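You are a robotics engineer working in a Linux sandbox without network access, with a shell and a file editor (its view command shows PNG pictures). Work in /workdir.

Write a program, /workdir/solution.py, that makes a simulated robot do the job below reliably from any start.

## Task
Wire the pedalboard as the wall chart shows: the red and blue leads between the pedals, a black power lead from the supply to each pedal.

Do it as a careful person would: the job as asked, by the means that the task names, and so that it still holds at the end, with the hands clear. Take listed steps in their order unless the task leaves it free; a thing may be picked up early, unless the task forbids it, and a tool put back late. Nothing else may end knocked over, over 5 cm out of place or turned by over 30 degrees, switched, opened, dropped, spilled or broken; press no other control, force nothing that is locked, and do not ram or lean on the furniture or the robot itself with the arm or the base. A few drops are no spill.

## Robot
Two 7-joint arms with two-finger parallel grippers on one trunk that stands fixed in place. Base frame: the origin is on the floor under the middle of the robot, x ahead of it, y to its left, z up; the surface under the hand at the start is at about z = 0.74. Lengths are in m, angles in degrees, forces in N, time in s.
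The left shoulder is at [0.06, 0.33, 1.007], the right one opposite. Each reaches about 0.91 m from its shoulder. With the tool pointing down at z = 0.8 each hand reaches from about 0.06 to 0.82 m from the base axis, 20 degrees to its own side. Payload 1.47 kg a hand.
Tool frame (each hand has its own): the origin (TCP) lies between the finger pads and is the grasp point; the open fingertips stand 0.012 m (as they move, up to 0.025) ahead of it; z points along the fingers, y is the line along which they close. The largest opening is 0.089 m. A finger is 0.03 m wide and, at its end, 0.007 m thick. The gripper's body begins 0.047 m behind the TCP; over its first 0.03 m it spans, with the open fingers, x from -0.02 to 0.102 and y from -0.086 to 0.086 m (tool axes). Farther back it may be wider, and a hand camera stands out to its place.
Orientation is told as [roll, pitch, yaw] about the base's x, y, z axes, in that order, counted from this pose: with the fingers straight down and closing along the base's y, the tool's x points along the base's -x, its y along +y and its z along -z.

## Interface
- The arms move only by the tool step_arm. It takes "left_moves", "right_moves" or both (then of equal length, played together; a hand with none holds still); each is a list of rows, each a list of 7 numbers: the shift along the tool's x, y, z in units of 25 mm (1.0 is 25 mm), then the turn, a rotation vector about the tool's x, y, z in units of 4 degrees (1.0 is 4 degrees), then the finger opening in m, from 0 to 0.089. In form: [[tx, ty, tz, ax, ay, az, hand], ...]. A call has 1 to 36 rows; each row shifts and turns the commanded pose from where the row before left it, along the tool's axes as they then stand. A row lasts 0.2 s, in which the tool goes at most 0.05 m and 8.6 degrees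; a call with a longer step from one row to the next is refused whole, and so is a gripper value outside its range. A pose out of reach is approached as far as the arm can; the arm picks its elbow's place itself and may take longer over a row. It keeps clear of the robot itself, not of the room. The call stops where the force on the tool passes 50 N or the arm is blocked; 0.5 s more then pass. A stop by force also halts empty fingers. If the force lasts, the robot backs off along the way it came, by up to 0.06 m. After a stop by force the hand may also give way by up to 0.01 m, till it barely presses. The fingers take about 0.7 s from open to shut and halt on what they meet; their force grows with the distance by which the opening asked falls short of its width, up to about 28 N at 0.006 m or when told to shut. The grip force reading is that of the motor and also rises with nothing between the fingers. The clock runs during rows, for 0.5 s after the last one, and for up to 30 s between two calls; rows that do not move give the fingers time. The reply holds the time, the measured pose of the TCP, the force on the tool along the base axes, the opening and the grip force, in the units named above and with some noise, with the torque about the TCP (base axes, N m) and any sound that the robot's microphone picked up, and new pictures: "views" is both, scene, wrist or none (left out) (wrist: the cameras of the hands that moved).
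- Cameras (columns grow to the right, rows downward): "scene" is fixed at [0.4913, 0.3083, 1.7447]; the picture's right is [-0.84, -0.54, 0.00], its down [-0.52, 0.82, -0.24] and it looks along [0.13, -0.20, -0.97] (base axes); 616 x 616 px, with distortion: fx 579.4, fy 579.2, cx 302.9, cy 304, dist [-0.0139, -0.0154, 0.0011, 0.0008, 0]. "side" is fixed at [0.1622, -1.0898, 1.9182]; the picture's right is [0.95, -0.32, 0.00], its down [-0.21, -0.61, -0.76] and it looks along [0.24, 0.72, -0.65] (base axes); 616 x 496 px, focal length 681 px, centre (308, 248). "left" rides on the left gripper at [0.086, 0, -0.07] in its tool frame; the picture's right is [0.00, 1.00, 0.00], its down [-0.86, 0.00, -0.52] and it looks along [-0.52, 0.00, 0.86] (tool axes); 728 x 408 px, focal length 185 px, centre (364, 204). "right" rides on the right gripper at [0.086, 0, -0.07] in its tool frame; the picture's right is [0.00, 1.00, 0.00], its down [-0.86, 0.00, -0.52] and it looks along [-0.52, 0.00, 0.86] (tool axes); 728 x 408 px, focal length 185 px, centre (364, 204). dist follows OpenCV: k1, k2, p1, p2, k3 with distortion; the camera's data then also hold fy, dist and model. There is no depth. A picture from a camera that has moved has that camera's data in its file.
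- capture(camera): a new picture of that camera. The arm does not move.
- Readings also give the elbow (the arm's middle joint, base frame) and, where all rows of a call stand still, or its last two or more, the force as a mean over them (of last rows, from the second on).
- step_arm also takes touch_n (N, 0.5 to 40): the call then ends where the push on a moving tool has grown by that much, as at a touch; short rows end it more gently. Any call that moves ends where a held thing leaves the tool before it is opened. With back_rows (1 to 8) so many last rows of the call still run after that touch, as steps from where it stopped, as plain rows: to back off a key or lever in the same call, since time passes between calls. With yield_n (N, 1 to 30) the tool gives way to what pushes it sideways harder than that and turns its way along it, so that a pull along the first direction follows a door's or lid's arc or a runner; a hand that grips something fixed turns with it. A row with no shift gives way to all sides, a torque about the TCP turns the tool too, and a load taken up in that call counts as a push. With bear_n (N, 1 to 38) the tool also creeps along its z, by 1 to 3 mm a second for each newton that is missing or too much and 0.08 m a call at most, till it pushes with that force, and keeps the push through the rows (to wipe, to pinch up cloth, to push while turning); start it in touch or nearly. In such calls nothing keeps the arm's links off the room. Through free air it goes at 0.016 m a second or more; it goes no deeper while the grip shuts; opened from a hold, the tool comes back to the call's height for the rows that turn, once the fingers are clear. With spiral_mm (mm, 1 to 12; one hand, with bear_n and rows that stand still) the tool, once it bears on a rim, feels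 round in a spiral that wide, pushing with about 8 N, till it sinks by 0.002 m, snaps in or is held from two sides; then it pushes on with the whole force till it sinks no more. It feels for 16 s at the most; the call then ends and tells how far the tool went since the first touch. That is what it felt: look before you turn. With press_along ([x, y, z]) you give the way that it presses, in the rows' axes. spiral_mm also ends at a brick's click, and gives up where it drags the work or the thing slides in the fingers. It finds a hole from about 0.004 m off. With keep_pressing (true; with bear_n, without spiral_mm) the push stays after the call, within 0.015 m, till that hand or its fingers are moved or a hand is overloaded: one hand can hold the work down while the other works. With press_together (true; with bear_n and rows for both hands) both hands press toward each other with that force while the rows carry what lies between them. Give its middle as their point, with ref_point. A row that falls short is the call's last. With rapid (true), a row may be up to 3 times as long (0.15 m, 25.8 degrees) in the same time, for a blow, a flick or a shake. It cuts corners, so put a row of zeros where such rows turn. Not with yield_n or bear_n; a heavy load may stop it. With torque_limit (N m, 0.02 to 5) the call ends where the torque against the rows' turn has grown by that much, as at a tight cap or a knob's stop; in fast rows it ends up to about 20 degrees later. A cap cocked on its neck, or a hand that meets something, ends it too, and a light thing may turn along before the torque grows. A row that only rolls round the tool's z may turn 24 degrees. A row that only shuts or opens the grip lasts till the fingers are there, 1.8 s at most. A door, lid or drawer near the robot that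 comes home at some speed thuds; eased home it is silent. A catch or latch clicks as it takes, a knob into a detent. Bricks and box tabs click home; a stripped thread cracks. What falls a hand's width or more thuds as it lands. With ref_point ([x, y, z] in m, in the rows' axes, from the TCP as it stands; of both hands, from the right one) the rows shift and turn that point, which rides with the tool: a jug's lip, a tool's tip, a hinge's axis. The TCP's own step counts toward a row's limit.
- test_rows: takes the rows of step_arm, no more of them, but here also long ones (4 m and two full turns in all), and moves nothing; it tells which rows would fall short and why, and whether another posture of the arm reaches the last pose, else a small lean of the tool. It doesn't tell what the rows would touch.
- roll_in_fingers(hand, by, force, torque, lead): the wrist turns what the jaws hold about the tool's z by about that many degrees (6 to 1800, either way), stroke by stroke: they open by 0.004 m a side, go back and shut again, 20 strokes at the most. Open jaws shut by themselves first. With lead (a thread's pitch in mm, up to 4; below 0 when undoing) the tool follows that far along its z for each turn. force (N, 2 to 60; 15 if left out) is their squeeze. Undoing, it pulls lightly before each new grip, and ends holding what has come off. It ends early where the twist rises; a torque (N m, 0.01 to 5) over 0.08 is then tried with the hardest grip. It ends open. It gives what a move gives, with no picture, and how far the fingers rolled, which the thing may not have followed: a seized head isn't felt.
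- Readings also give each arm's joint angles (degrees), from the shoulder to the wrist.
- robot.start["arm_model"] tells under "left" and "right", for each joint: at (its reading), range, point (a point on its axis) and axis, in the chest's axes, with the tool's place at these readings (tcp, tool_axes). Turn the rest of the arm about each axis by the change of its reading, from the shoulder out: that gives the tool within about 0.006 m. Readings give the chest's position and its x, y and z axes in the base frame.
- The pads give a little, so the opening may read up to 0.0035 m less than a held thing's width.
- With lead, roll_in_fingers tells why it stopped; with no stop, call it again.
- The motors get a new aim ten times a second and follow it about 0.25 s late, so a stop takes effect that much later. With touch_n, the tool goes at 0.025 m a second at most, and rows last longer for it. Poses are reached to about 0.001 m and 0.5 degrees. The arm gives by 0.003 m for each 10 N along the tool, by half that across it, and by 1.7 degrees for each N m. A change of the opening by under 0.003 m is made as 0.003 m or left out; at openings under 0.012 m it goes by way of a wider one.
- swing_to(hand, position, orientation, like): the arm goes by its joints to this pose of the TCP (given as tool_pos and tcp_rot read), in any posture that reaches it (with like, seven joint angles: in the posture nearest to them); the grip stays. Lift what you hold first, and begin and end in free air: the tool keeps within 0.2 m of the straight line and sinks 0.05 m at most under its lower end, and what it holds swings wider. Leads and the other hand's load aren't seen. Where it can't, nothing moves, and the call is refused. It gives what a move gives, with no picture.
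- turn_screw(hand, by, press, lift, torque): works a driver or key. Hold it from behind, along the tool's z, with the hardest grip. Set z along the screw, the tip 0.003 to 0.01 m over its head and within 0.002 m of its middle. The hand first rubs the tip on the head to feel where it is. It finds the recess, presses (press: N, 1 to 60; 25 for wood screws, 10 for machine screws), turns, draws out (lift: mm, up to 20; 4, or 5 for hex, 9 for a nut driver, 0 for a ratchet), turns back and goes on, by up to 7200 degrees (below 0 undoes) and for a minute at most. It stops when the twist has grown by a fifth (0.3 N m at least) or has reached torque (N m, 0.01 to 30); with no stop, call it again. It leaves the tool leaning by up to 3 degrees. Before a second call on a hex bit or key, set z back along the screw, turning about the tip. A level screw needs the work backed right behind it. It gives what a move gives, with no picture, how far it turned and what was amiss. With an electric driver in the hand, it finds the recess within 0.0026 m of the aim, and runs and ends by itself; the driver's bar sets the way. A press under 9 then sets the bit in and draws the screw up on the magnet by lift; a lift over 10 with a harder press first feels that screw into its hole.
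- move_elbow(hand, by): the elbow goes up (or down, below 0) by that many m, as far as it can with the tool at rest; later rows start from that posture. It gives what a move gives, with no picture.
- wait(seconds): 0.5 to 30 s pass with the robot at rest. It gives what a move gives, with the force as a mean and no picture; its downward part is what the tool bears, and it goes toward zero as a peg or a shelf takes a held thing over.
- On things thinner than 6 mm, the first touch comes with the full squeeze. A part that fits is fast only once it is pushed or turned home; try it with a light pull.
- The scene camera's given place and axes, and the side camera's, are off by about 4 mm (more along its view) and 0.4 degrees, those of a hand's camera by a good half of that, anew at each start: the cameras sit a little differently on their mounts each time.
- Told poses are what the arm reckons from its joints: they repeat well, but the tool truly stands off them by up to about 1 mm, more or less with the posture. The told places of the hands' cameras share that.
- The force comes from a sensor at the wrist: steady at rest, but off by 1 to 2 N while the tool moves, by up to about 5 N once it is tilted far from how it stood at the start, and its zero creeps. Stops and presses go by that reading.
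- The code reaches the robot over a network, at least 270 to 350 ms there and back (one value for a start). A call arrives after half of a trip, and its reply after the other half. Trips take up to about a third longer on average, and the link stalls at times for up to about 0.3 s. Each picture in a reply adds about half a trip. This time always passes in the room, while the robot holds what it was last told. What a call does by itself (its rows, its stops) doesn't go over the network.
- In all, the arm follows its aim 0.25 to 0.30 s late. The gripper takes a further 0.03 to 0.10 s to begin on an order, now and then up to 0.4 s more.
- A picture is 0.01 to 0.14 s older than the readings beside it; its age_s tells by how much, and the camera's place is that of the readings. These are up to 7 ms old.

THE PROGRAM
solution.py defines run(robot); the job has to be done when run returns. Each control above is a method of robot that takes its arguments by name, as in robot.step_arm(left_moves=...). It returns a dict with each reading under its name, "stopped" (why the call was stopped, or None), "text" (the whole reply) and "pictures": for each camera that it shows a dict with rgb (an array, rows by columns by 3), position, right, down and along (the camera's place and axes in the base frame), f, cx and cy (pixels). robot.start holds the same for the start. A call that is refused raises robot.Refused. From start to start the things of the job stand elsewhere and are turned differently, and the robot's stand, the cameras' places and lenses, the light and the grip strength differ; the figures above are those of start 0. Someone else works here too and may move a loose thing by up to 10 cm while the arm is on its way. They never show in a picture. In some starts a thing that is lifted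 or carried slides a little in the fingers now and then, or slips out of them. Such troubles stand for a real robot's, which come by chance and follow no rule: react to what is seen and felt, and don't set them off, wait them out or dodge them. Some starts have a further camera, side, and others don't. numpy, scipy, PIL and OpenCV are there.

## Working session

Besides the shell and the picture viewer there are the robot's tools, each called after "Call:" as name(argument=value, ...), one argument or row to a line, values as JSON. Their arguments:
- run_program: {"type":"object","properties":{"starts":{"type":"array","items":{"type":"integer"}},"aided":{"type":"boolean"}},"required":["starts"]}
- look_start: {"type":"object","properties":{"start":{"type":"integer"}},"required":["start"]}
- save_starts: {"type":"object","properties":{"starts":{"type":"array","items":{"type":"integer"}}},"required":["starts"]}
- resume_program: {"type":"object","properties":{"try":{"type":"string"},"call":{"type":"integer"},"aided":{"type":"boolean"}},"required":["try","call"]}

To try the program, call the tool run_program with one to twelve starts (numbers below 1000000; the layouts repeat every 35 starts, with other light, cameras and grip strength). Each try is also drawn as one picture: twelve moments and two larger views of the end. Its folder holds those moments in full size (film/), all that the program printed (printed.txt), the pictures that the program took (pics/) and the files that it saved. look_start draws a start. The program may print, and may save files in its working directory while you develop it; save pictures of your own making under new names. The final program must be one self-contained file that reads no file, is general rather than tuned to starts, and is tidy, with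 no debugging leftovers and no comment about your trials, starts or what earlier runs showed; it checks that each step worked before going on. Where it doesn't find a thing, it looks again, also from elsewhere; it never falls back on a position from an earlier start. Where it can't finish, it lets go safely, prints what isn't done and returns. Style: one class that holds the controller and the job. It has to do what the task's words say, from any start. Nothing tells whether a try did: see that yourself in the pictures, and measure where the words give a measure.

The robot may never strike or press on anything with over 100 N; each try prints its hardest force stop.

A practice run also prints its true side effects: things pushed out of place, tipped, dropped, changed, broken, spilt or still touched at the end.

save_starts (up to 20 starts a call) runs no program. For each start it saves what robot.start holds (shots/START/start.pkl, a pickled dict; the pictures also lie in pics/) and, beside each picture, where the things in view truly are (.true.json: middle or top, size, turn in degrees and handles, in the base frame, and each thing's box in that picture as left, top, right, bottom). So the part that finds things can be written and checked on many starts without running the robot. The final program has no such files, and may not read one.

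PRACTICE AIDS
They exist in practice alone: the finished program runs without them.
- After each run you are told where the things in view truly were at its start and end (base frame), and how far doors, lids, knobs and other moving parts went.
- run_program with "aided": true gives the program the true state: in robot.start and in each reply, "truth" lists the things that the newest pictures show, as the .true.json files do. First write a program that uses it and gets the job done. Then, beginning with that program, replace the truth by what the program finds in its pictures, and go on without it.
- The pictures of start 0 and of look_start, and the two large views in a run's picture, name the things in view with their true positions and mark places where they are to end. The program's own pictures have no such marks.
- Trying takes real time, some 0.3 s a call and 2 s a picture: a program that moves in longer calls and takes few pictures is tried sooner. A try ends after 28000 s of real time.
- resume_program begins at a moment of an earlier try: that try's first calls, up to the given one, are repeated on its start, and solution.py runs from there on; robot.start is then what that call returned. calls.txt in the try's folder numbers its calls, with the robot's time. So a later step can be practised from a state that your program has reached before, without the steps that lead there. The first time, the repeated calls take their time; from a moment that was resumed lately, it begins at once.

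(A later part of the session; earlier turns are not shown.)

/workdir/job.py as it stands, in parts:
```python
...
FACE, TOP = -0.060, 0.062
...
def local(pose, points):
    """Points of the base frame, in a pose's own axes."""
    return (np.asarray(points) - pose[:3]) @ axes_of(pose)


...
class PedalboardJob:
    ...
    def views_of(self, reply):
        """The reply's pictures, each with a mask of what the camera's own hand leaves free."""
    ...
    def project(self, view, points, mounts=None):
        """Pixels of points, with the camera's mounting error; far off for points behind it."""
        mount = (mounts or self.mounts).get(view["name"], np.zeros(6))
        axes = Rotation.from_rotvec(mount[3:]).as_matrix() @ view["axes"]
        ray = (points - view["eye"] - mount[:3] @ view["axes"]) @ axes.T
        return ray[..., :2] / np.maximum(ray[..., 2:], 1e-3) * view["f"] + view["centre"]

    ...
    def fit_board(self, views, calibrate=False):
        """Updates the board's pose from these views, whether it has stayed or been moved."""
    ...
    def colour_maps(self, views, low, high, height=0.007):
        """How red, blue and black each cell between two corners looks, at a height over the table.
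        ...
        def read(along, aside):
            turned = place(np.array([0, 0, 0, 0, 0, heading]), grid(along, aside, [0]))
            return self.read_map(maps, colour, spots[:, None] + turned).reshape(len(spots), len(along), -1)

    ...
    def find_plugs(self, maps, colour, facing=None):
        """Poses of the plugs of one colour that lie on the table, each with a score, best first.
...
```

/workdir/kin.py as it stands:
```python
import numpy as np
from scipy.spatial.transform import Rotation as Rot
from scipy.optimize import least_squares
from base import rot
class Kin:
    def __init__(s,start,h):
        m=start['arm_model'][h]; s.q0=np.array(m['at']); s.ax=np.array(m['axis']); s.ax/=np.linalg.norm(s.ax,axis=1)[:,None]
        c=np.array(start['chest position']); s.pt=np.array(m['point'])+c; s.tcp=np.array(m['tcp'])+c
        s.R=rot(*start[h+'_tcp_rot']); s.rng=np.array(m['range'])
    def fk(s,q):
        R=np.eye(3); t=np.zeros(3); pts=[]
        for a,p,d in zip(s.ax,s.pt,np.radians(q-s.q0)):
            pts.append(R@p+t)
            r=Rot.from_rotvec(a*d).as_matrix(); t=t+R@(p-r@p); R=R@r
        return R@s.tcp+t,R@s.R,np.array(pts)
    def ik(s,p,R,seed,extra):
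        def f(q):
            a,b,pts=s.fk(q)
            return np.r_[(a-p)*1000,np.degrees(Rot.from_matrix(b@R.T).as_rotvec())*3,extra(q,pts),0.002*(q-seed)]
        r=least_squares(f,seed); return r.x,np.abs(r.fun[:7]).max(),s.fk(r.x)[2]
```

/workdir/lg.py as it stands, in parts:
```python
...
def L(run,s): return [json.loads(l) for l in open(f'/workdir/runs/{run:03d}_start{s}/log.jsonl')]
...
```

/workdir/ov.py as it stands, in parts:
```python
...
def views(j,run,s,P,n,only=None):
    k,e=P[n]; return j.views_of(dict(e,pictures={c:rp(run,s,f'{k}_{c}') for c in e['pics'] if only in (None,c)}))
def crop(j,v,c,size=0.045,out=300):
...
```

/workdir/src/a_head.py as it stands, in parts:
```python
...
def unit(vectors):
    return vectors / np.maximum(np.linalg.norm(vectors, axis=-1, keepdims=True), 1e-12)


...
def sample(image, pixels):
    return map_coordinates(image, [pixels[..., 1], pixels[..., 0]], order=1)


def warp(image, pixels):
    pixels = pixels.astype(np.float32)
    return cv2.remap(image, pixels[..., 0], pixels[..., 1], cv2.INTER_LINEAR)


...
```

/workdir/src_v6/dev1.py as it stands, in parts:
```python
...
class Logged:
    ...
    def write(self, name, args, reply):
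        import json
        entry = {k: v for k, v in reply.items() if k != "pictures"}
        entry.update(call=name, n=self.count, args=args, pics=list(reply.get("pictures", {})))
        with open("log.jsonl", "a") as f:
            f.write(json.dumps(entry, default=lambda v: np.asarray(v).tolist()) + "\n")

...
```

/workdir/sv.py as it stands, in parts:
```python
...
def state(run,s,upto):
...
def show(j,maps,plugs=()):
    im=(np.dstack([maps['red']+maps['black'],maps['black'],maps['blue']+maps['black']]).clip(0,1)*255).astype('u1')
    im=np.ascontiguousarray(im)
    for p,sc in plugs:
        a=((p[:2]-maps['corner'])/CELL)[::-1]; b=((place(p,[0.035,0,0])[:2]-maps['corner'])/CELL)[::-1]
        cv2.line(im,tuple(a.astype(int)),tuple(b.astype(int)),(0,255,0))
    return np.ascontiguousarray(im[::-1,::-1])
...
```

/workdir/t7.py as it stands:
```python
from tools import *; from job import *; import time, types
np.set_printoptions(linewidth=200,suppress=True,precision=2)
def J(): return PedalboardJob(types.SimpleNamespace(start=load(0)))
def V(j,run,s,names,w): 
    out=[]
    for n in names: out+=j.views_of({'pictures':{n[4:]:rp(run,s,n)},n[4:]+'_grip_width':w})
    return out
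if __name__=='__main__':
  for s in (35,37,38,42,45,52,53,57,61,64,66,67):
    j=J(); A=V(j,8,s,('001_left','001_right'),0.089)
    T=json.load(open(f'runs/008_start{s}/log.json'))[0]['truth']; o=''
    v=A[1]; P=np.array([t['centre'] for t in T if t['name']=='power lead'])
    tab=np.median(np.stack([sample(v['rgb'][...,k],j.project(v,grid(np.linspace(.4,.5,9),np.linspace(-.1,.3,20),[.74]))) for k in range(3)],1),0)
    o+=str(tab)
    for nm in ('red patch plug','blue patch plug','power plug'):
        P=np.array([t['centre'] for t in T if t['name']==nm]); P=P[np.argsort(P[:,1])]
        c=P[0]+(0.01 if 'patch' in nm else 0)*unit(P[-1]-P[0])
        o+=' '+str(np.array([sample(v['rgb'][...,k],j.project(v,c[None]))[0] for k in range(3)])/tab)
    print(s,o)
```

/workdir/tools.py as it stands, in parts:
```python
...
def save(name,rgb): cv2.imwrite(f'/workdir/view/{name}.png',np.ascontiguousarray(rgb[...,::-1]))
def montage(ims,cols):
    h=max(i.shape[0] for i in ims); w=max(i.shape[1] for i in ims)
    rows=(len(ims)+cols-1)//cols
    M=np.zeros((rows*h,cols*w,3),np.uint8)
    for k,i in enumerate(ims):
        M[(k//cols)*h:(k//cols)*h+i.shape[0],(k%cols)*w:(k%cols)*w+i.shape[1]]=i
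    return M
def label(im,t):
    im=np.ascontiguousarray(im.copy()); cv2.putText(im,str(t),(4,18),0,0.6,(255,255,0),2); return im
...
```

```bash
cd /workdir && awk '$1>=150 && $1<=330' runs/029_start222/notes.txt | grep -vE " (at|holding|landed|fits) " | cut -c1-220
```

```text
155 t=361 grasp [519.0 339.0 746.0 0.0 0.0 90.0] 0.0117
157 t=366 refit [736.7 139.4 740.0 0.0 0.0 3.9] [1.0 -0.2 0.0 0.0 0.0 -0.8] [(51, 0.69, -1.0, -2.0), (50, 0.68, -1.0, -2.0)]
175 t=418 sockets [740.1 141.6 740.0 0.0 0.0 4.2] 4/0.71 4/0.84 4/0.94 4/0.95 2/0.61 4/0.32 [(86, 0.33, 3.0, 2.0), (82, 0.31, 3.0, 2.0)]
175 t=418 socket supply 2
175 t=418 merits (561 -183) 2.76 (510 -147) 2.71 (578 20) 2.21 (581 -6) 2.04 (617 158) 1.25 (420 355) 1.12 (629 326) 0.94 (566 169) 0.23 (365 191) -0.12
175 t=418 plan [561.6 -183.5 746.0 0.0 0.0 264.0] right [  0.   0. 180.] True
181 t=433 grasp [560.1 -180.5 746.0 0.0 0.0 264.0] 0.0121
185 t=438 watch [422.1 352.0 746.0 0.0 0.0 102.0] 0.7528299 0.72849697 0.5798
185 t=438 watch [513.6 -147.5 746.0 0.0 0.0 282.0] 0.5845631 0.8328323 0.0796
185 t=438 watch [624.6 299.5 746.0 0.0 0.0 72.0] 0.55287933 -0.19375993 0.5139
185 t=438 watch [606.6 149.5 746.0 0.0 0.0 72.0] 0.41487935 -0.14208606 0.3628
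185 t=438 watch [507.6 -119.0 746.0 0.0 0.0 90.0] 0.41311532 0.44412875 0.1066
185 t=438 watch [579.6 37.0 746.0 0.0 0.0 96.0] 0.4057625 0.10805473 0.2482
185 t=438 watch [584.1 5.5 746.0 0.0 0.0 66.0] 0.34114334 0.40434343 0.2172
185 t=438 watch [572.1 188.5 746.0 0.0 0.0 90.0] 0.26379514 0.23385116 0.3992
185 t=438 follower [624.6 299.5 746.0 0.0 0.0 72.0] -0.0605
186 t=442 refit [736.9 138.1 740.0 0.0 0.0 4.2] [-3.3 -3.5 0.0 -2.2 0.0 -0.0] [(64, 0.66, -3.0, -4.0), (64, 0.66, -3.0, -4.0)]
204 t=486 sockets [740.3 140.7 740.0 0.0 0.0 4.3] 5/0.91 4/0.69 4/0.92 5/0.91 3/0.73 -2/0.14 5/0.78 [(95, 0.4, 3.0, 3.0), (96, 0.4, 3.0, 3.0)]
204 t=486 socket compressor 9V
204 t=486 merits (620 295) 5.17 (575 70) 1.13 (623 164) 1.08 (420 356) -0.84 (510 -148) -0.95
204 t=486 pull [620.3 295.0 746.0 0.0 0.0 90.0] [620.3 195.3 746.0 0.0 0.0 93.0] left 7
207 t=497 pulling [0.1 -0.3 -0.6 0.1 0.1 0.2]
208 t=498 pulling 0.0027
210 t=504 pulled [51.3 74.2 10.6 -0.3 0.1 -0.1] 0.0027
216 t=517 sockets [739.7 141.2 740.0 0.0 0.0 4.6] 2/0.94 2/0.75 3/0.91 4/0.93 3/0.68 -2/0.31 4/0.60 11/-0.55 [(96, 0.37, -1.0, 1.0), (101, 0.39, -0.0, 0.0)]
216 t=517 socket compressor 9V
216 t=517 merits (616 263) 3.24 (553 199) 1.73 (547 145) 1.36 (549 166) 1.34 (312 -297) 0.42 (420 356) -0.83 (510 -147) -0.95
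216 t=517 pull [616.7 263.5 746.0 0.0 0.0 48.0] [549.1 161.9 746.0 0.0 0.0 81.0] left 24
219 t=528 pulling [0.5 0.5 -0.9 0.1 0.1 -0.1]
220 t=529 pulling 0.0031
222 t=533 pulled [73.3 76.5 11.3 -0.2 -0.2 0.0] 0.0031
228 t=546 sockets [702.7 137.5 740.0 0.0 0.0 6.6] 1/0.47 0/0.69 1/0.93 2/0.93 2/0.63 11/-0.07 0/0.80 1/-0.46 [(45, 0.18, 8.0, 1.0), (123, 0.36, -37.0, -4.0)]
228 t=546 socket compressor 9V
228 t=546 merits (593 250) 5.29 (549 314) 3.17 (512 206) 2.29 (501 175) 1.63 (470 119) 1.39 (257 62) 1.13 (420 353) -0.80 (510 -148) -0.85
228 t=546 pull [593.2 250.0 746.0 0.0 0.0 30.0] [483.8 155.0 746.0 0.0 0.0 63.0] left 22
231 t=556 pulling [0.9 1.0 -1.5 0.0 0.0 -0.1]
232 t=558 pulling 0.0031
234 t=563 pulled [-0.1 -1.6 9.8 0.0 0.0 -0.1] 0.0031
240 t=577 sockets [706.5 138.3 740.0 0.0 0.0 6.3] 6/0.83 4/0.70 4/0.94 5/0.91 7/0.51 4/-0.38 7/0.62 11/-0.42 [(77, 0.32, 4.0, 1.0), (69, 0.29, 4.0, 1.0)]
240 t=577 socket tuner 9V
240 t=577 merits (539 206) 4.67 (521 242) 3.13 (463 131) 1.64 (476 158) 1.52 (439 113) 1.28 (421 -435) 1.08 (434 31) 1.01 (445 -28) 0.79 (421 355) -0.80 (508 -146) -0.85
240 t=577 plan [540.0 206.5 746.0 0.0 0.0 36.0] left [  0.   0. 180.] True
250 t=602 sockets [706.3 138.3 740.0 0.0 0.0 6.6] 4/0.85 3/0.81 4/0.95 4/0.97 4/0.44 1/-0.38 3/0.48 12/-0.53 [(97, 0.37, -0.0, -0.0), (91, 0.34, -0.0, -0.0)]
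250 t=602 socket tuner 9V
250 t=602 merits (541 206) 5.28 (521 242) 2.10 (464 133) 1.43 (475 155) 1.27 (440 114) 1.26 (293 -306) 1.10 (436 25) 1.06 (740 -115) 0.91 (421 353) -0.83 (509 -147) -0.93
250 t=602 pull [541.3 206.5 746.0 0.0 0.0 42.0] [497.6 173.4 746.0 0.0 0.0 36.0] left 24
253 t=613 pulling [-0.1 -0.7 1.7 0.2 0.2 0.0]
254 t=615 pulling 0.0012
256 t=620 pulled [0.1 0.1 9.7 -0.2 -0.4 0.0] 0.0012
262 t=633 sockets [705.7 137.9 740.0 0.0 0.0 6.5] 3/0.62 4/0.81 4/0.95 4/0.94 3/0.59 4/-0.28 7/0.47 -2/-0.44 [(84, 0.31, -1.0, -0.0), (81, 0.3, -1.0, -0.0)]
262 t=633 socket tuner 9V
262 t=633 merits (483 161) 5.38 (512 227) 3.19 (438 131) 2.43 (416 101) 1.61 (402 70) 1.46 (485 -90) 1.16 (260 31) 0.52 (420 352) -0.80 (509 -147) -0.80
262 t=633 plan [483.7 161.5 746.0 0.0 0.0 36.0] left [  0.   0. 180.] True
268 t=649 grasp [483.5 161.8 746.0 0.0 0.0 36.0] 0.0117
270 t=653 refit [704.9 138.0 740.0 0.0 0.0 6.6] [-1.2 -0.2 0.0 0.0 0.0 0.2] [(46, 0.6, -1.0, 0.0), (46, 0.6, -1.0, 0.0)]
288 t=703 sockets [705.6 138.2 740.0 0.0 0.0 6.5] 4/0.79 6/0.59 3/0.84 3/0.89 3/0.69 5/0.30 3/0.77 10/-0.42 [(91, 0.36, 1.0, 0.0), (85, 0.34, 1.0, 0.0)]
288 t=703 socket compressor 9V
288 t=703 merits (509 225) 3.15 (527 0) 0.86 (414 -441) 0.50 (260 -327) 0.44 (420 355) -0.80 (509 -147) -0.81
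288 t=703 plan [509.1 226.0 746.0 0.0 0.0 42.0] left [  0.   0. 180.] True
294 t=719 grasp [510.2 225.7 746.0 0.0 0.0 36.0] 0.0117
296 t=723 refit [705.8 138.9 740.0 0.0 0.0 6.5] [0.2 0.7 0.0 0.0 0.0 0.0] [(63, 0.61, 0.0, 1.0), (63, 0.61, 0.0, 1.0)]
313 t=768 SETBACK the board was not found
317 t=777 sockets [705.8 138.2 740.0 0.0 0.0 6.2] 3/0.56 3/0.81 4/0.87 4/0.89 6/0.78 4/0.44 4/0.65 3/0.66 [(97, 0.37, 0.0, -1.0), (101, 0.38, 0.0, -1.0)]
317 t=777 socket supply 1
317 t=777 merits (509 -146) 2.71 (536 -12) 1.84 (521 13) 1.68 (420 353) 1.12 (516 169) 0.87 (260 28) 0.72
317 t=777 plan [509.3 -146.0 746.0 0.0 0.0 294.0] right [  0.   0. 180.] True
323 t=792 grasp [508.0 -145.6 746.0 0.0 0.0 294.0] 0.0121
327 t=796 watch [273.8 -59.0 746.0 0.0 0.0 54.0] 0.75276697 0.76609755 0.2551
327 t=796 watch [425.3 316.0 746.0 0.0 0.0 90.0] 0.7522907 -0.34106046 0.4989
327 t=796 watch [446.3 112.0 746.0 0.0 0.0 84.0] 0.5229058 0.19495016 0.2942
327 t=796 watch [531.8 -24.5 746.0 0.0 0.0 132.0] 0.4267306 0.42560676 0.1561
327 t=796 watch [338.3 34.0 746.0 0.0 0.0 36.0] 0.41320086 0.46791172 0.2660
327 t=796 watch [584.3 -87.5 746.0 0.0 0.0 114.0] 0.40218514 0.0048735784 0.1233
327 t=796 watch [554.3 -53.0 746.0 0.0 0.0 126.0] 0.27212125 0.050754815 0.1357
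327 t=796 watch [524.3 154.0 746.0 0.0 0.0 24.0] 0.26312846 0.34455445 0.3322
327 t=796 watch [521.3 10.0 746.0 0.0 0.0 114.0] 0.26090673 0.28721505 0.1886
327 t=796 watch [743.3 484.0 746.0 0.0 0.0 6.0] 0.23681025 0.36835518 0.7047
327 t=796 follower [425.3 316.0 746.0 0.0 0.0 90.0] -0.0440
328 t=799 refit [705.7 136.6 740.0 0.0 0.0 6.1] [-0.6 -1.5 0.0 0.0 0.0 -0.1] [(63, 0.68, -0.0, -2.0), (62, 0.67, -0.0, -2.0)]
```

```bash
cd /workdir && python - <<'E'
from sv import *
run,s=29,222
j,P=state(run,s,204)
ims=[]
for n in (175,204,216,228):
    V=views(j,run,s,P,n-1)+views(j,run,s,P,n)
    v=[v for v in V if v['name']=='left'][0]
    xs=np.arange(0.75,0.40,-0.0007); ys=np.arange(0.45,0.02,-0.0007)
    pts=np.stack(np.meshgrid(xs,ys,[0.746],indexing='ij'),-1)[:,:,0]
    ims.append(label(np.ascontiguousarray(gam(warp(v['rgb'],j.project(v,pts)).clip(0,255))),str(n)))
save('a',montage(ims,2))
E
python - <<'E'
from lg import *
show(29,222,205,226)
E
```

```text
205 489 step_ 6 R [458, 159, 953] [0, 5, 180] F [-1, 0, -1] J7 -14 e 109 c 114  
206 494 step_ 16 L [621, 189, 787] [0, 0, 93] F [-1, 1, -1] J7 -101 e 145 c 149  
207 497 step_ 8 L [621, 189, 766] [0, 0, 93] F [-2, 0, 1] J7 -102 e 143 c 147  
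       pulling [0.1 -0.3 -0.6 0.1 0.1 0.2]
208 498 step_ 1 L [621, 189, 766] [0, 0, 93] F [-1, 1, -1] J7 -102 e 143 c 147  
       pulling 0.0027
209 499 step_ 1 L [621, 189, 776] [0, 0, 93] F [-1, 0, -1] J7 -102 e 140 c 145  
210 504 step_ 36 L [522, 182, 777] [0, 0, 93] F [0, 0, -1] J7 -102 e 142 c 145 22 (left hand): the force on the tool changed by as much as  
       pulled [51.3 74.2 10.6 -0.3 0.1 -0.1] 0.0027
211 505 step_ 1 L [521, 182, 777] [0, 0, 93] F [-1, 0, -1] J7 -102 e 142 c 145  
212 508 step_ 7 L [521, 182, 940] [0, 0, 93] F [-1, 0, -1] J7 -91 e 190 c 188  
213 510 swing 0  [580, 310, 981] [0, 0, -180] F [-1, 1, -1] J7 -26 e 163 c 181  
214 512 swing 0  [580, 309, 981] [0, 0, -180] F [-1, 0, -1] J7 -27 e 163 c 181  
215 514 step_ 8 LR [570, 268, 953] [0, 5, -180] F [0, 0, -1] J7 -25 e 139 c 155  
216 517 step_ 3 LR [506, 182, 952] [0, 5, 180] F [-1, 0, -1] J7 -17 e 113 c 121  
       sockets [739.7 141.2 740.0 0.0 0.0 4.6] 2/0.94 2/0.75 3/0.91 4/0.93 3/0.68 -2/0.31 4/0.60 11/-0.55 [(96, 0.37, -1.0, 1.0), (101, 0.39, -0.0, 0.0)]
       socket compressor 9V
       merits (616 263) 3.24 (553 199) 1.73 (547 145) 1.36 (549 166) 1.34 (312 -297) 0.42 (420 356) -0.83 (510 -147) -0.95
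       pull [616.7 263.5 746.0 0.0 0.0 48.0] [549.1 161.9 746.0 0.0 0.0 81.0] left 24
217 520 step_ 6 R [506, 182, 952] [0, 5, 180] F [-1, 0, -1] J7 -17 e 113 c 121  
218 525 step_ 18 L [548, 156, 787] [0, 0, 81] F [-1, 1, -1] J7 -110 e 138 c 138  
219 528 step_ 8 L [549, 156, 766] [0, 0, 81] F [-1, 0, -1] J7 -111 e 133 c 134  
       pulling [0.5 0.5 -0.9 0.1 0.1 -0.1]
220 529 step_ 1 L [548, 156, 766] [0, 0, 81] F [-1, 0, -1] J7 -111 e 134 c 134  
       pulling 0.0031
221 530 step_ 1 L [548, 156, 777] [0, 0, 81] F [-1, 0, -1] J7 -111 e 133 c 134  
222 533 step_ 34 L [516, 156, 778] [0, 0, 81] F [1, 3, -1] J7 -109 e 142 c 141 9 (left hand): the force on the tool changed by as much as w 
       pulled [73.3 76.5 11.3 -0.2 -0.2 0.0] 0.0031
223 534 step_ 1 L [515, 154, 776] [0, 0, 81] F [0, 1, -1] J7 -109 e 140 c 140  
224 536 step_ 7 L [514, 151, 940] [0, 0, 81] F [-1, 0, 1] J7 -97 e 196 c 188  
225 539 swing 0  [580, 310, 980] [0, 0, 180] F [-1, 0, -1] J7 -27 e 165 c 183  
226 540 swing 0  [580, 310, 980] [0, 0, 180] F [-1, 0, -1] J7 -27 e 165 c 183  
```

View /workdir/view/a.png

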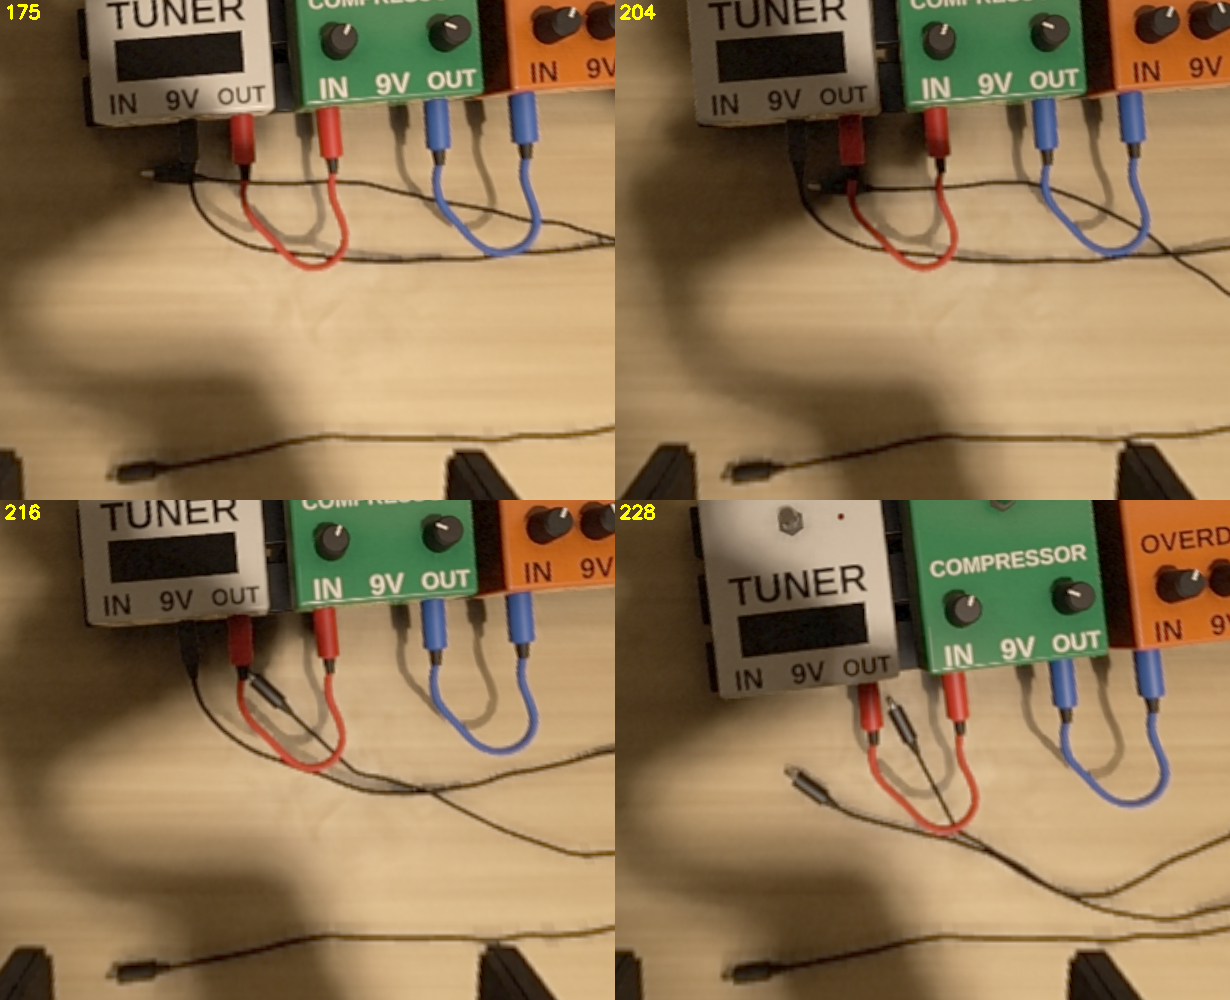

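```bash
cd /workdir && cat > lay.py <<'E'
import pickle,sys,numpy as np,cv2,json,glob
from job import *
class R: pass
def load(s):
    r=R(); r.start=pickle.load(open(f'shots/{s}/start.pkl','rb')); r.Refused=Exception
    return PedalboardJob(r)
out={}
for s in range(35):
    j=load(s); V={v['name']:v for v in j.views_of(j.now)}
    j.fit_board([V['left'],V['right']])
    T={}
    for f in glob.glob(f'shots/{s}/pics/*.true.json'):
        d=json.load(open(f)); d=d if isinstance(d,list) else d.get('things',d)
        for t in d:
            if 'plug' in t['name']: T[(t['name'],tuple(t['centre']))]=t
    P=[(n,np.array(c)) for n,c in T]
    def bd(c): x,y,_=local(j.board,c); return (FACE-x,y)
    bl=sorted([bd(c) for n,c in P if n=='power plug'])
    f=lambda L:' '.join('(%3.0f,%4.0f)'%(1e3*a,1e3*b) for a,b in L)
    print('%2d'%s,'L',f([b for b in bl if b[1]>0]),' R',f([b for b in bl if b[1]<=0]),' patch d',*['%3.0f'%(1e3*bd(c)[0]) for n,c in sorted(P,key=lambda p:(p[0],p[1][1])) if 'patch' in n])
E
python lay.py
```

```text
 0 L (127, 249) (192, 231) (256, 312)  R (133,-262) (246,-278) (276,-198)  patch d  52  39 101  55
 1 L ( 78, 275) (155, 206) (235, 177)  R ( 58,-235) (186,-305) (225,-334)  patch d  45  43  52  37
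 2 L (135, 240) (177, 265) (243, 236)  R ( 66,-267) (135,-244) (191,-273)  patch d  27  70  42  58
 3 L ( 96, 235) (123, 307) (212, 356)  R (211,-264) (213,-197) (281,-150)  patch d 116  67  62  35
 4 L (121, 264) (153, 332) (230, 178)  R (109,-247) (134,-179) (184,-332)  patch d  51  60  74 104
 5 L (129, 206) (164, 206) (216, 270)  R (136,-305) (176,-306) (230,-241)  patch d  86  73  77  56
 6 L (100, 156) (158, 253) (210, 116)  R (107,-356) (141,-258) (179,-394)  patch d  35  51  73  69
 7 L ( 79, 214) (125, 264) (153, 147)  R (117,-296) (211,-361) (235,-235)  patch d  62  61  35  40
 8 L ( 93, 186) (130, 221) (168, 225)  R ( 28,-322) (126,-291) (231,-283)  patch d  72  71  41  60
 9 L (131, 292) (181, 282) (245, 201)  R (142,-220) (189,-229) (212,-310)  patch d  69  93  56  47
10 L (145, 240) (200, 345) (259, 190)  R ( 89,-268) (174,-166) (239,-321)  patch d  37  56  56  46
11 L ( 72, 296) (208, 168) (286, 252)  R ( 73,-215) (123,-337) (223,-257)  patch d  29  56  92 110
12 L ( 31, 197) (121, 321) (234, 244)  R (140,-303) (169,-189) (189,-266)  patch d  61  89 100  80
13 L (121, 250) (156, 314) (221, 237)  R (100,-189) (133,-256) (204,-274)  patch d  75  32  83  36
14 L (122, 244) (159, 317) (242, 251)  R ( 96,-168) (187,-262) (229,-260)  patch d  87  46  42  53
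15 L ( 70, 256) (123, 183) (140, 263)  R (163,-326) (163,-246) (226,-241)  patch d 110  94  72  35
16 L (122, 157) (142, 131) (192, 290)  R (168,-352) (211,-220) (225,-371)  patch d  99  79  96  98
17 L (103, 225) (194, 182) (252,  93)  R ( 56,-285) (190,-412) (266,-321)  patch d 104  92  49   8
18 L (128, 222) (147, 289) (261, 317)  R ( 59,-286) (203,-191) (240,-214)  patch d  15 130  32  39
19 L (161, 278) (210, 227) (236, 152)  R (112,-231) (244,-355) (254,-260)  patch d  75 101 109 121
20 L ( 73, 316) (169, 285) (237, 204)  R (100,-195) (152,-226) (204,-306)  patch d  46  69  36  36
21 L ( 45, 214) ( 94, 217) (157, 301)  R ( 73,-298) (157,-291) (223,-206)  patch d 108  65  35  43
22 L ( 76, 260) (170, 190) (211, 237)  R (120,-249) (184,-274) (236,-317)  patch d  78  94  64  24
23 L ( 98, 164) (200, 286) (243, 180)  R (171,-342) (176,-225) (228,-324)  patch d  81 103  63  73
24 L (107, 193) (146, 212) (174, 136)  R (150,-317) (195,-297) (276,-365)  patch d  86  75  86  55
25 L (152, 188) (176, 262) (240, 110)  R (144,-324) (177,-250) (211,-402)  patch d  51  50  59 104
26 L ( 95, 193) (138, 299) (193, 182)  R (148,-316) (162,-212) (257,-325)  patch d 108  78  77  25
27 L (101, 200) (126, 107) (185, 212)  R (150,-298) (173,-394) (211,-299)  patch d  71 100  33  39
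28 L (117, 175) (144, 263) (246, 146)  R ( 90,-336) (145,-350) (204,-241)  patch d  77  91  48  41
29 L (134, 252) (172, 249) (219, 184)  R ( 67,-255) (113,-259) (172,-326)  patch d  18 105  75  52
30 L ( 87, 198) (139, 322) (216, 198)  R (120,-188) (140,-310) (183,-312)  patch d  56  45  56  50
31 L (109, 269) (110, 193) (193, 291)  R (196,-234) (221,-307) (285,-212)  patch d  92  66  57  20
32 L (131, 182) (178, 243) (197,  88)  R ( 68,-325) (129,-418) (174,-267)  patch d -19  50  87 101
33 L ( 83, 172) (101, 320) (218, 254)  R (142,-186) (188,-326) (270,-256)  patch d  65  80  73  40
34 L (106, 124) (140, 213) (179, 206)  R (133,-294) (150,-384) (223,-303)  patch d  61  78  33  41
```

```bash
cd /workdir && awk '$1>=110 && $1<=250' runs/029_start194/notes.txt | grep -vE " (at|holding|landed|fits|refit) " | awk '$3!="watch" || $10>0.45' | cut -c1-200
```

```text
114 t=272 sockets [630.0 97.5 740.0 0.0 0.0 -4.1] 3/0.69 4/0.55 3/0.88 4/0.90 [(90, 0.36, 3.0, -0.0), (89, 0.36, 3.0, -0.0)]
114 t=272 socket supply 3
114 t=272 merits (440 -126) 2.51 (304 -242) 2.36 (301 -148) 2.26 (313 55) 1.59 (317 -435) 1.42 (304 25) 1.37 (419 382) 0.93 (344 268) 0.90 (374 343) 0.71 (386 199) -0.15
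114 t=272 plan [441.0 -126.5 746.0 0.0 0.0 276.0] right [  0.   0. 180.] True
120 t=287 grasp [440.3 -125.5 746.0 0.0 0.0 276.0] 0.0115
124 t=291 watch [418.5 346.0 746.0 0.0 0.0 90.0] 0.48282596 -0.6195215 0.5020
124 t=291 follower [418.5 346.0 746.0 0.0 0.0 90.0] 0.0181
126 t=292 watch [420.0 314.5 746.0 0.0 0.0 90.0] 0.5067978 -0.4404779 0.5006
126 t=292 follower [420.0 314.5 746.0 0.0 0.0 90.0] -0.0128
144 t=343 sockets [630.0 97.4 740.0 0.0 0.0 -4.1] 4/0.50 4/0.64 4/0.87 4/0.89 3/0.68 [(96, 0.36, 2.0, -0.0), (96, 0.36, 2.0, -0.0)]
144 t=343 socket tuner 9V
144 t=343 merits (304 -242) 2.11 (376 344) 1.35 (305 31) 1.30 (310 50) 1.11 (415 -36) 0.64 (344 266) -0.89 (296 -140) -1.67
144 t=343 pull [414.0 294.5 746.0 0.0 0.0 99.0] [421.5 240.1 746.0 0.0 0.0 99.0] left 24
147 t=354 pulling [0.0 -0.1 -1.0 0.1 0.1 0.1]
148 t=355 pulling 0.0028
150 t=360 pulled [-0.1 -1.2 10.0 0.1 0.1 0.1] 0.0028
156 t=373 sockets [629.5 97.3 740.0 0.0 0.0 -4.0] 2/0.33 4/0.58 4/0.74 4/0.78 1/0.61 3/0.06 [(98, 0.37, -1.0, -0.0), (98, 0.37, -0.0, -0.0)]
156 t=373 socket tuner 9V
156 t=373 merits (423 244) 4.34 (305 -240) 2.20 (375 343) 1.99 (305 25) 1.30 (312 53) 1.12 (345 268) -0.81 (297 -138) -1.63
156 t=373 plan [424.0 244.0 746.0 0.0 0.0 96.0] left [  0.   0. 180.] True
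162 t=388 grasp [425.5 246.0 746.0 0.0 0.0 90.0] 0.0115
181 t=443 sockets [631.1 97.4 740.0 0.0 0.0 -4.2] 4/0.69 4/0.55 5/0.86 5/0.84 4/0.66 -1/0.12 [(89, 0.36, 4.0, 0.0), (88, 0.35, 4.0, 0.0)]
181 t=443 socket supply 2
181 t=443 merits (304 -243) 2.34 (301 -147) 2.25 (307 22) 1.38 (313 53) 1.38 (316 -434) 1.34 (344 266) 0.91 (374 344) 0.73
181 t=443 plan [304.1 -243.5 746.0 0.0 0.0 258.0] right [  0.   0. 180.] True
187 t=459 grasp [304.4 -239.7 746.0 0.0 0.0 258.0] 0.0120
193 t=464 watch [304.1 -134.0 746.0 0.0 0.0 84.0] 0.533215 0.39788792 0.1762
203 t=480 SETBACK no plug was seen to follow the black lead
207 t=490 sockets [630.8 97.2 740.0 0.0 0.0 -4.4] 4/0.50 3/0.66 3/0.84 3/0.85 1/0.67 -1/0.30 3/-0.14 [(104, 0.39, -0.0, -0.0), (102, 0.38, -0.0, -0.0)]
207 t=490 socket supply 2
207 t=490 merits (309 98) 2.51 (299 -248) 2.50 (300 -154) 2.34 (456 17) 1.69 (476 -71) 1.51 (336 89) 0.91 (375 341) 0.49
207 t=490 plan [309.8 98.5 746.0 0.0 0.0 156.0] right [  0.   0. 180.] True
213 t=506 grasp [313.1 94.5 746.0 0.0 0.0 150.0] 0.0120
233 t=534 SETBACK no plug was seen to follow the black lead
237 t=545 sockets [631.1 97.2 740.0 0.0 0.0 -4.4] 3/0.38 3/0.65 3/0.94 4/0.96 3/0.61 3/0.50 -0/-0.16 [(106, 0.4, 0.0, -0.0), (110, 0.42, 0.0, 0.0)]
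237 t=545 socket supply 2
237 t=545 merits (308 95) 2.49 (299 -248) 2.47 (301 -157) 2.26 (452 0) 1.97 (473 -63) 1.59 (329 76) 0.88 (466 181) 0.76 (376 336) 0.68
237 t=545 plan [308.6 95.5 746.0 0.0 0.0 144.0] right [  0.   0. 180.] True
243 t=562 grasp [310.2 91.3 746.0 0.0 0.0 144.0] 0.0120
```

```bash
cd /workdir && cat > top.py <<'E'
"""top.py RUN START n n ... : top-down colour views (all views of the survey ending at n) and black maps"""
from sv import *
def topview(j,V,x0,x1,y0,y1,res=0.0012,h=0.746):
    xs=np.arange(x1,x0,-res); ys=np.arange(y1,y0,-res)
    pts=np.stack(np.meshgrid(xs,ys,[h],indexing='ij'),-1)[:,:,0]
    best=np.zeros(pts.shape[:2]); out=np.zeros(pts.shape[:2]+(3,),np.float32)
    for v in V:
        px=j.project(v,pts); w=(warp(v['free'],px)>0.99)*unit(v['eye']-pts)[...,2]
        m=w>best; out[m]=warp(v['rgb'],px)[m]; best=np.maximum(best,w)
    return np.ascontiguousarray(gam(out.clip(0,255)))
if __name__=='__main__':
    run,s=int(sys.argv[1]),int(sys.argv[2]); ims=[]
    for a in sys.argv[3:]:
        n=int(a); j,P=state(run,s,n+1)
        if 'right' in P[n][1]['pics'] and 'left' in P[n][1]['pics']: V=views(j,run,s,P,n-1)+views(j,run,s,P,n); j.fit_board(V[:2])
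        else: V=views(j,run,s,P,n)
        ims.append(label(topview(j,V,j.board[0]-0.42,j.board[0]+0.03,-0.42,0.5,0.0015),a))
    save('a',montage(ims,2))
E
python top.py 29 194 144 181 186 189 193 207 2>&1 | tail -3; python - <<'E'
from lg import *
print([(e['n'],e['pics']) for e in L(29,194) if e['pics'] and 180<e['n']<208])
E
```

```text
    if 'right' in P[n][1]['pics'] and 'left' in P[n][1]['pics']: V=views(j,run,s,P,n-1)+views(j,run,s,P,n); j.fit_board(V[:2])
                  ~^^^
KeyError: 186
[(181, ['right', 'left']), (183, ['right']), (184, ['right']), (189, ['left']), (191, ['left']), (193, ['left']), (195, ['left']), (197, ['left']), (199, ['left']), (206, ['right', 'left']), (207, ['right', 'left'])]
```

```bash
cd /workdir && python top.py 29 194 144 181 189 191 195 207 2>&1 | tail -3
```

```text
    gap = 810 * reply[name + "_grip_width"]
                ~~~~~^^^^^^^^^^^^^^^^^^^^^^
KeyError: 'left_grip_width'
```

View /workdir/view/a.png

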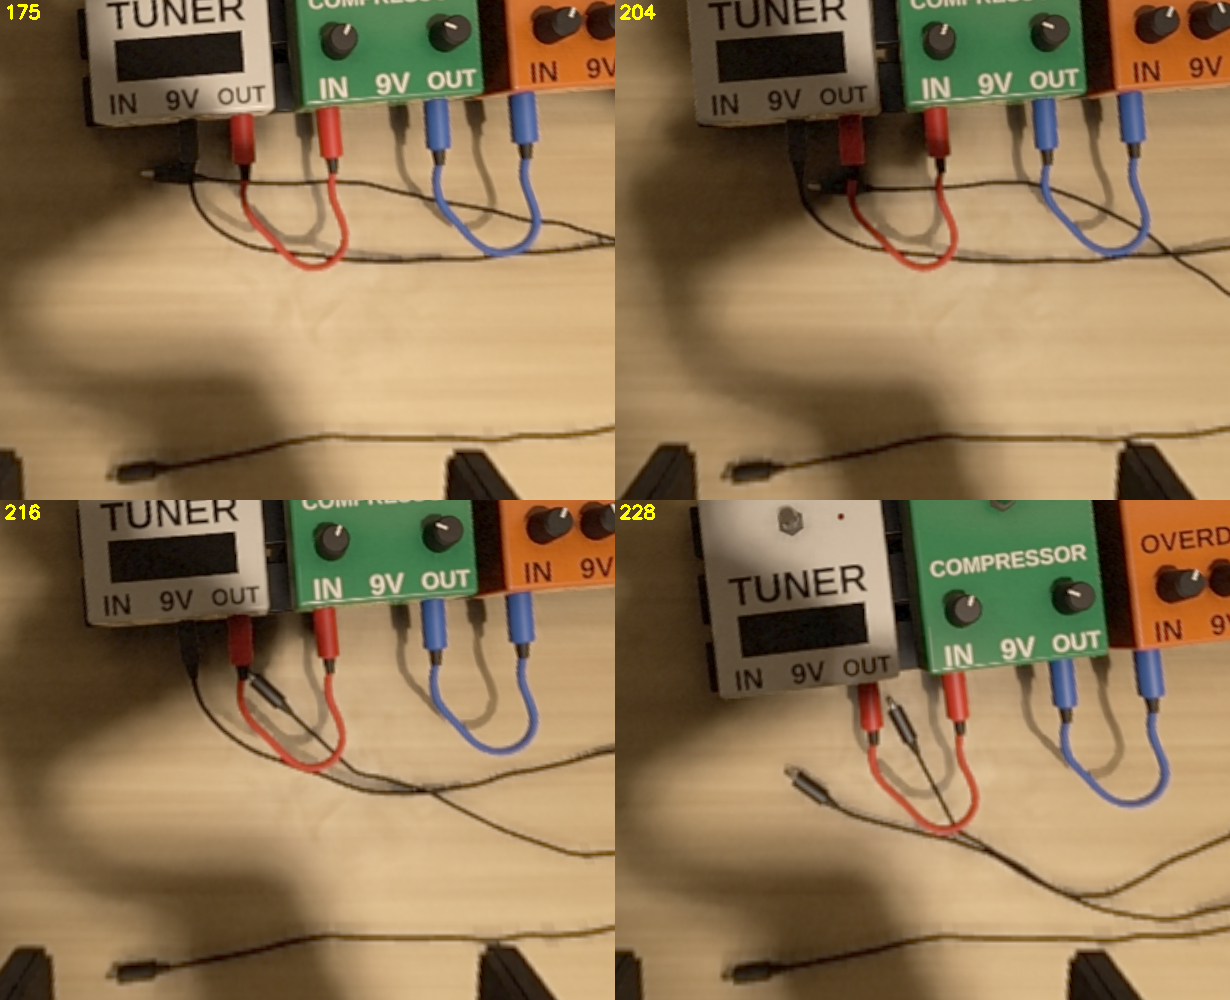

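```bash
cd /workdir && python - <<'E'
s=open('ov.py').read()
s=s.replace("k,e=P[n]; return j.views_of(dict(e,","k,e=P[n]; e={'left_grip_width':0.089,**e}; return j.views_of(dict(e,")
open('ov.py','w').write(s)
E
python top.py 29 194 144 181 189 191 195 207 2>&1 | tail -3
```

```text
(no output)
```

View /workdir/view/a.png

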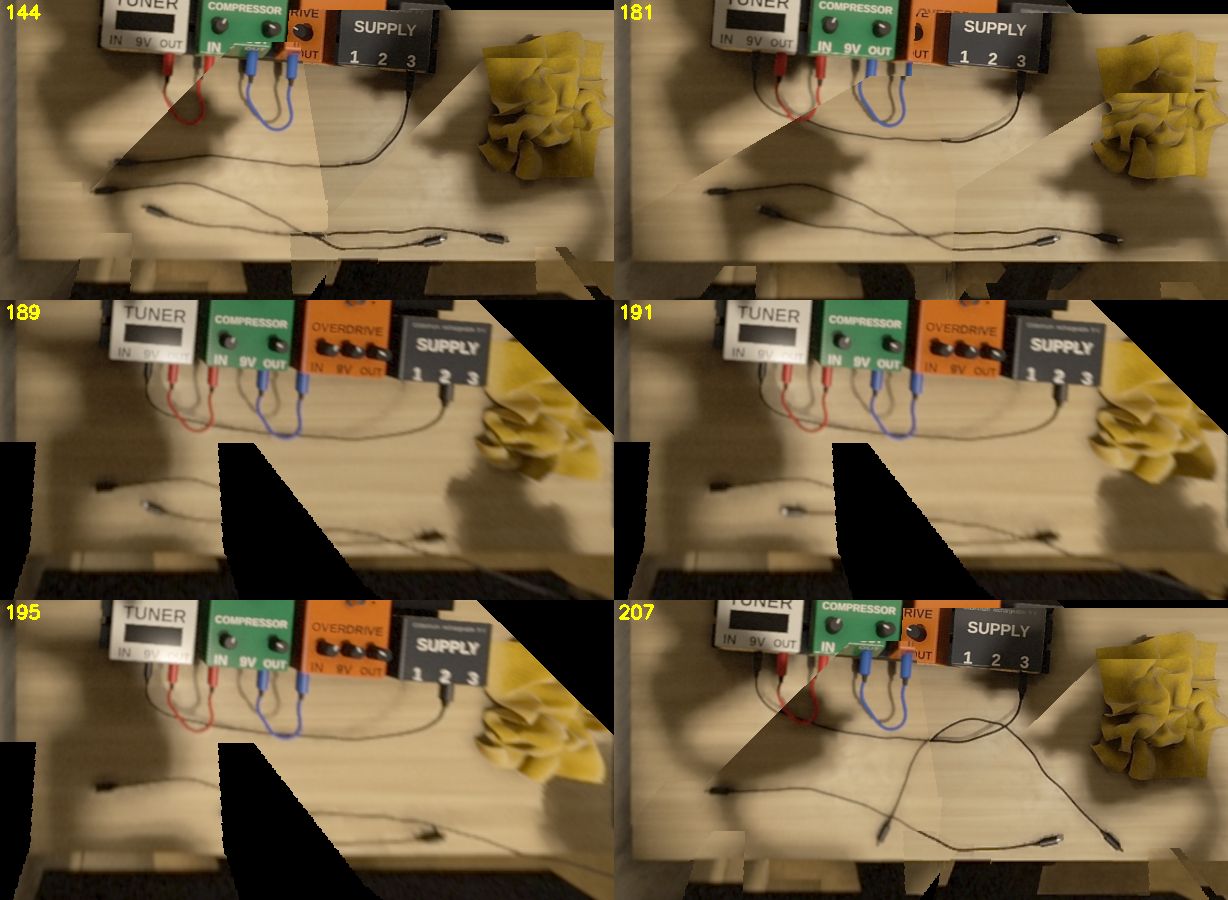

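```bash
cd /workdir && python - <<'E'
from top import *
run,s=29,194
j,P=state(run,s,145)
V=views(j,run,s,P,143)+views(j,run,s,P,144); j.fit_board(V[:2])
ims=[]
for vs in ([V[1]],[V[3]],V):
    maps=j.colour_maps(vs,(0.27,0.2),(0.48,0.45)); F=j.find_plugs(maps,'black')
    print([v['name'] for v in vs],[(np.round(p[[0,1,5]]*[1e3,1e3,1]).tolist(),round(float(sc),2)) for p,sc in F],maps['black'].max())
    ims.append(cv2.resize(show(j,maps,F),None,fx=2.4,fy=2.4))
for v in (V[1],V[3]):
    ims.append(cv2.resize(topview(j,[v],0.27,0.48,0.2,0.45,0.0005),ims[0].shape[1::-1]))
    print(v['name'],v['eye'])
v=views(j,run,s,P,191)[0]; ims.append(cv2.resize(topview(j,[v],0.27,0.48,0.2,0.45,0.0005),ims[0].shape[1::-1]))
save('a',montage(ims,3))
E
```

```text
['left'] [([345.0, 266.0, 72.0], 0.64), ([378.0, 344.0, 96.0], 0.45)] 1.0
['left'] [([345.0, 268.0, 72.0], 0.71), ([417.0, 314.0, 90.0], 0.66), ([375.0, 346.0, 96.0], 0.48)] 1.0
['right', 'left', 'right', 'left'] [([345.0, 266.0, 72.0], 0.69), ([376.0, 344.0, 96.0], 0.41)] 1.0
left [0.56 0.26 1.03]
left [0.48 0.18 1.03]
```

View /workdir/view/a.png

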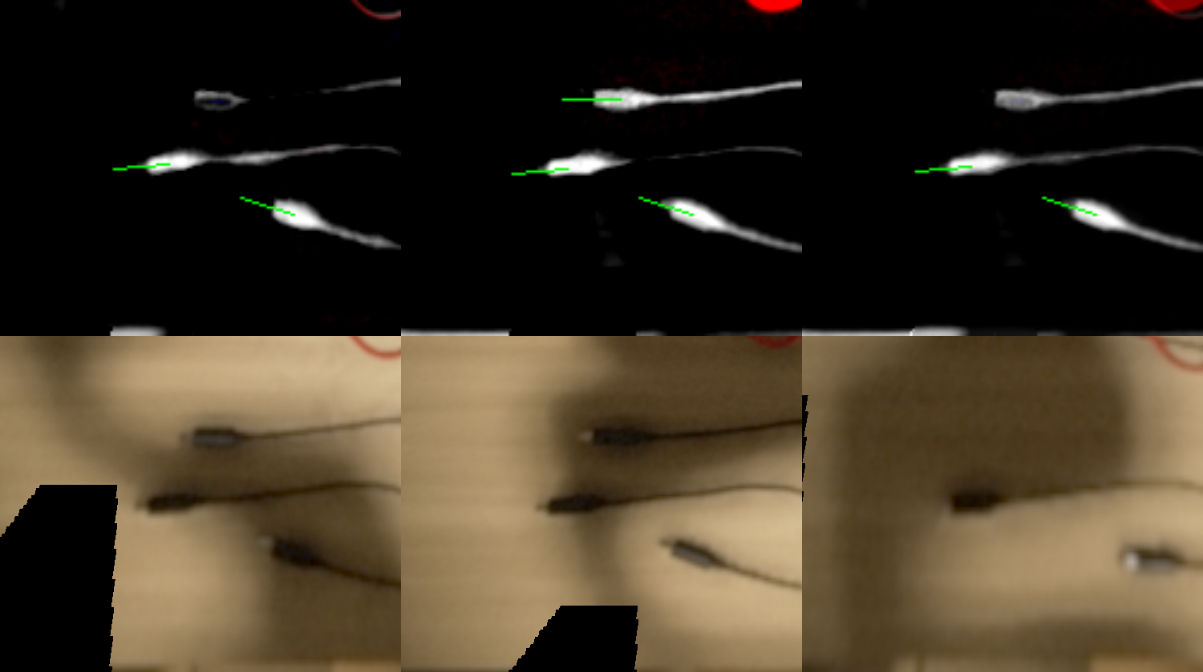

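```bash
cd /workdir && python - <<'E'
from top import *
np.set_printoptions(precision=2,suppress=True,linewidth=200)
run,s=29,194
j,P=state(run,s,145)
V=views(j,run,s,P,143)+views(j,run,s,P,144); j.fit_board(V[:2])
for v,c in ((V[1],(0.418,0.315)),(V[3],(0.418,0.315)),(V[3],(0.345,0.267)),(views(j,run,s,P,191)[0],(0.341,0.226))):
    pts=np.array([[c[0]+d,c[1],0.747] for d in np.arange(-0.015,0.0151,0.0025)])
    px=j.project(v,pts); rgb=np.stack([sample(v['rgb'][...,k],px) for k in range(3)])
    print(rgb.round()); 
    w=(rgb[:,0]+rgb[:,-1])/2; print(rgb/w[:,None])
E
```

```text
[[ 31.  30.  27.  22.  21.  24.  20.  15.  36.  68.  81.  88. 105.]
 [ 20.  19.  18.  15.  16.  20.  15.   9.  26.  52.  62.  66.  80.]
 [  7.   7.   7.   7.  10.  15.  10.   2.  12.  32.  37.  38.  47.]]
[[0.46 0.44 0.39 0.33 0.3  0.35 0.3  0.22 0.53 1.   1.19 1.29 1.54]
 [0.4  0.39 0.35 0.3  0.32 0.4  0.31 0.18 0.53 1.05 1.24 1.32 1.6 ]
 [0.27 0.28 0.26 0.25 0.37 0.54 0.37 0.06 0.45 1.17 1.35 1.39 1.73]]
[[25. 22. 17. 13.  8.  6.  6.  6. 14. 19. 22. 26. 32.]
 [15. 13. 11.  8.  5.  3.  5.  4.  9. 12. 13. 16. 20.]
 [ 6.  5.  4.  3.  2.  2.  2.  1.  5.  5.  4.  5.  7.]]
[[0.87 0.76 0.61 0.46 0.29 0.2  0.21 0.22 0.49 0.65 0.76 0.93 1.13]
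 [0.87 0.75 0.6  0.46 0.28 0.18 0.29 0.22 0.52 0.66 0.72 0.89 1.13]
 [0.94 0.8  0.58 0.45 0.33 0.28 0.35 0.15 0.73 0.79 0.65 0.74 1.06]]
[[160. 156. 138.  95.  59.  46.  29.  23.  50.  84. 112. 135. 144.]
 [125. 123. 109.  73.  45.  38.  24.  16.  37.  65.  87. 106. 113.]
 [ 77.  77.  68.  45.  28.  28.  16.   6.  21.  40.  53.  66.  70.]]
[[1.05 1.03 0.91 0.63 0.39 0.3  0.19 0.15 0.33 0.55 0.74 0.89 0.95]
 [1.05 1.04 0.91 0.62 0.38 0.32 0.2  0.13 0.31 0.55 0.73 0.89 0.95]
 [1.04 1.05 0.93 0.61 0.38 0.39 0.22 0.07 0.28 0.54 0.72 0.9  0.96]]
[[123. 118. 106.  88.  76.  61.  43.  29.  41.  65.  90. 112. 130.]
 [ 95.  92.  84.  70.  63.  50.  34.  19.  28.  48.  68.  87. 101.]
 [ 59.  59.  55.  47.  46.  38.  23.   8.  12.  25.  40.  53.  63.]]
[[0.97 0.93 0.84 0.7  0.6  0.48 0.34 0.23 0.33 0.51 0.71 0.89 1.03]
 [0.97 0.94 0.86 0.72 0.64 0.51 0.35 0.2  0.28 0.49 0.7  0.88 1.03]
 [0.97 0.97 0.9  0.77 0.75 0.62 0.38 0.12 0.19 0.42 0.66 0.87 1.03]]
```

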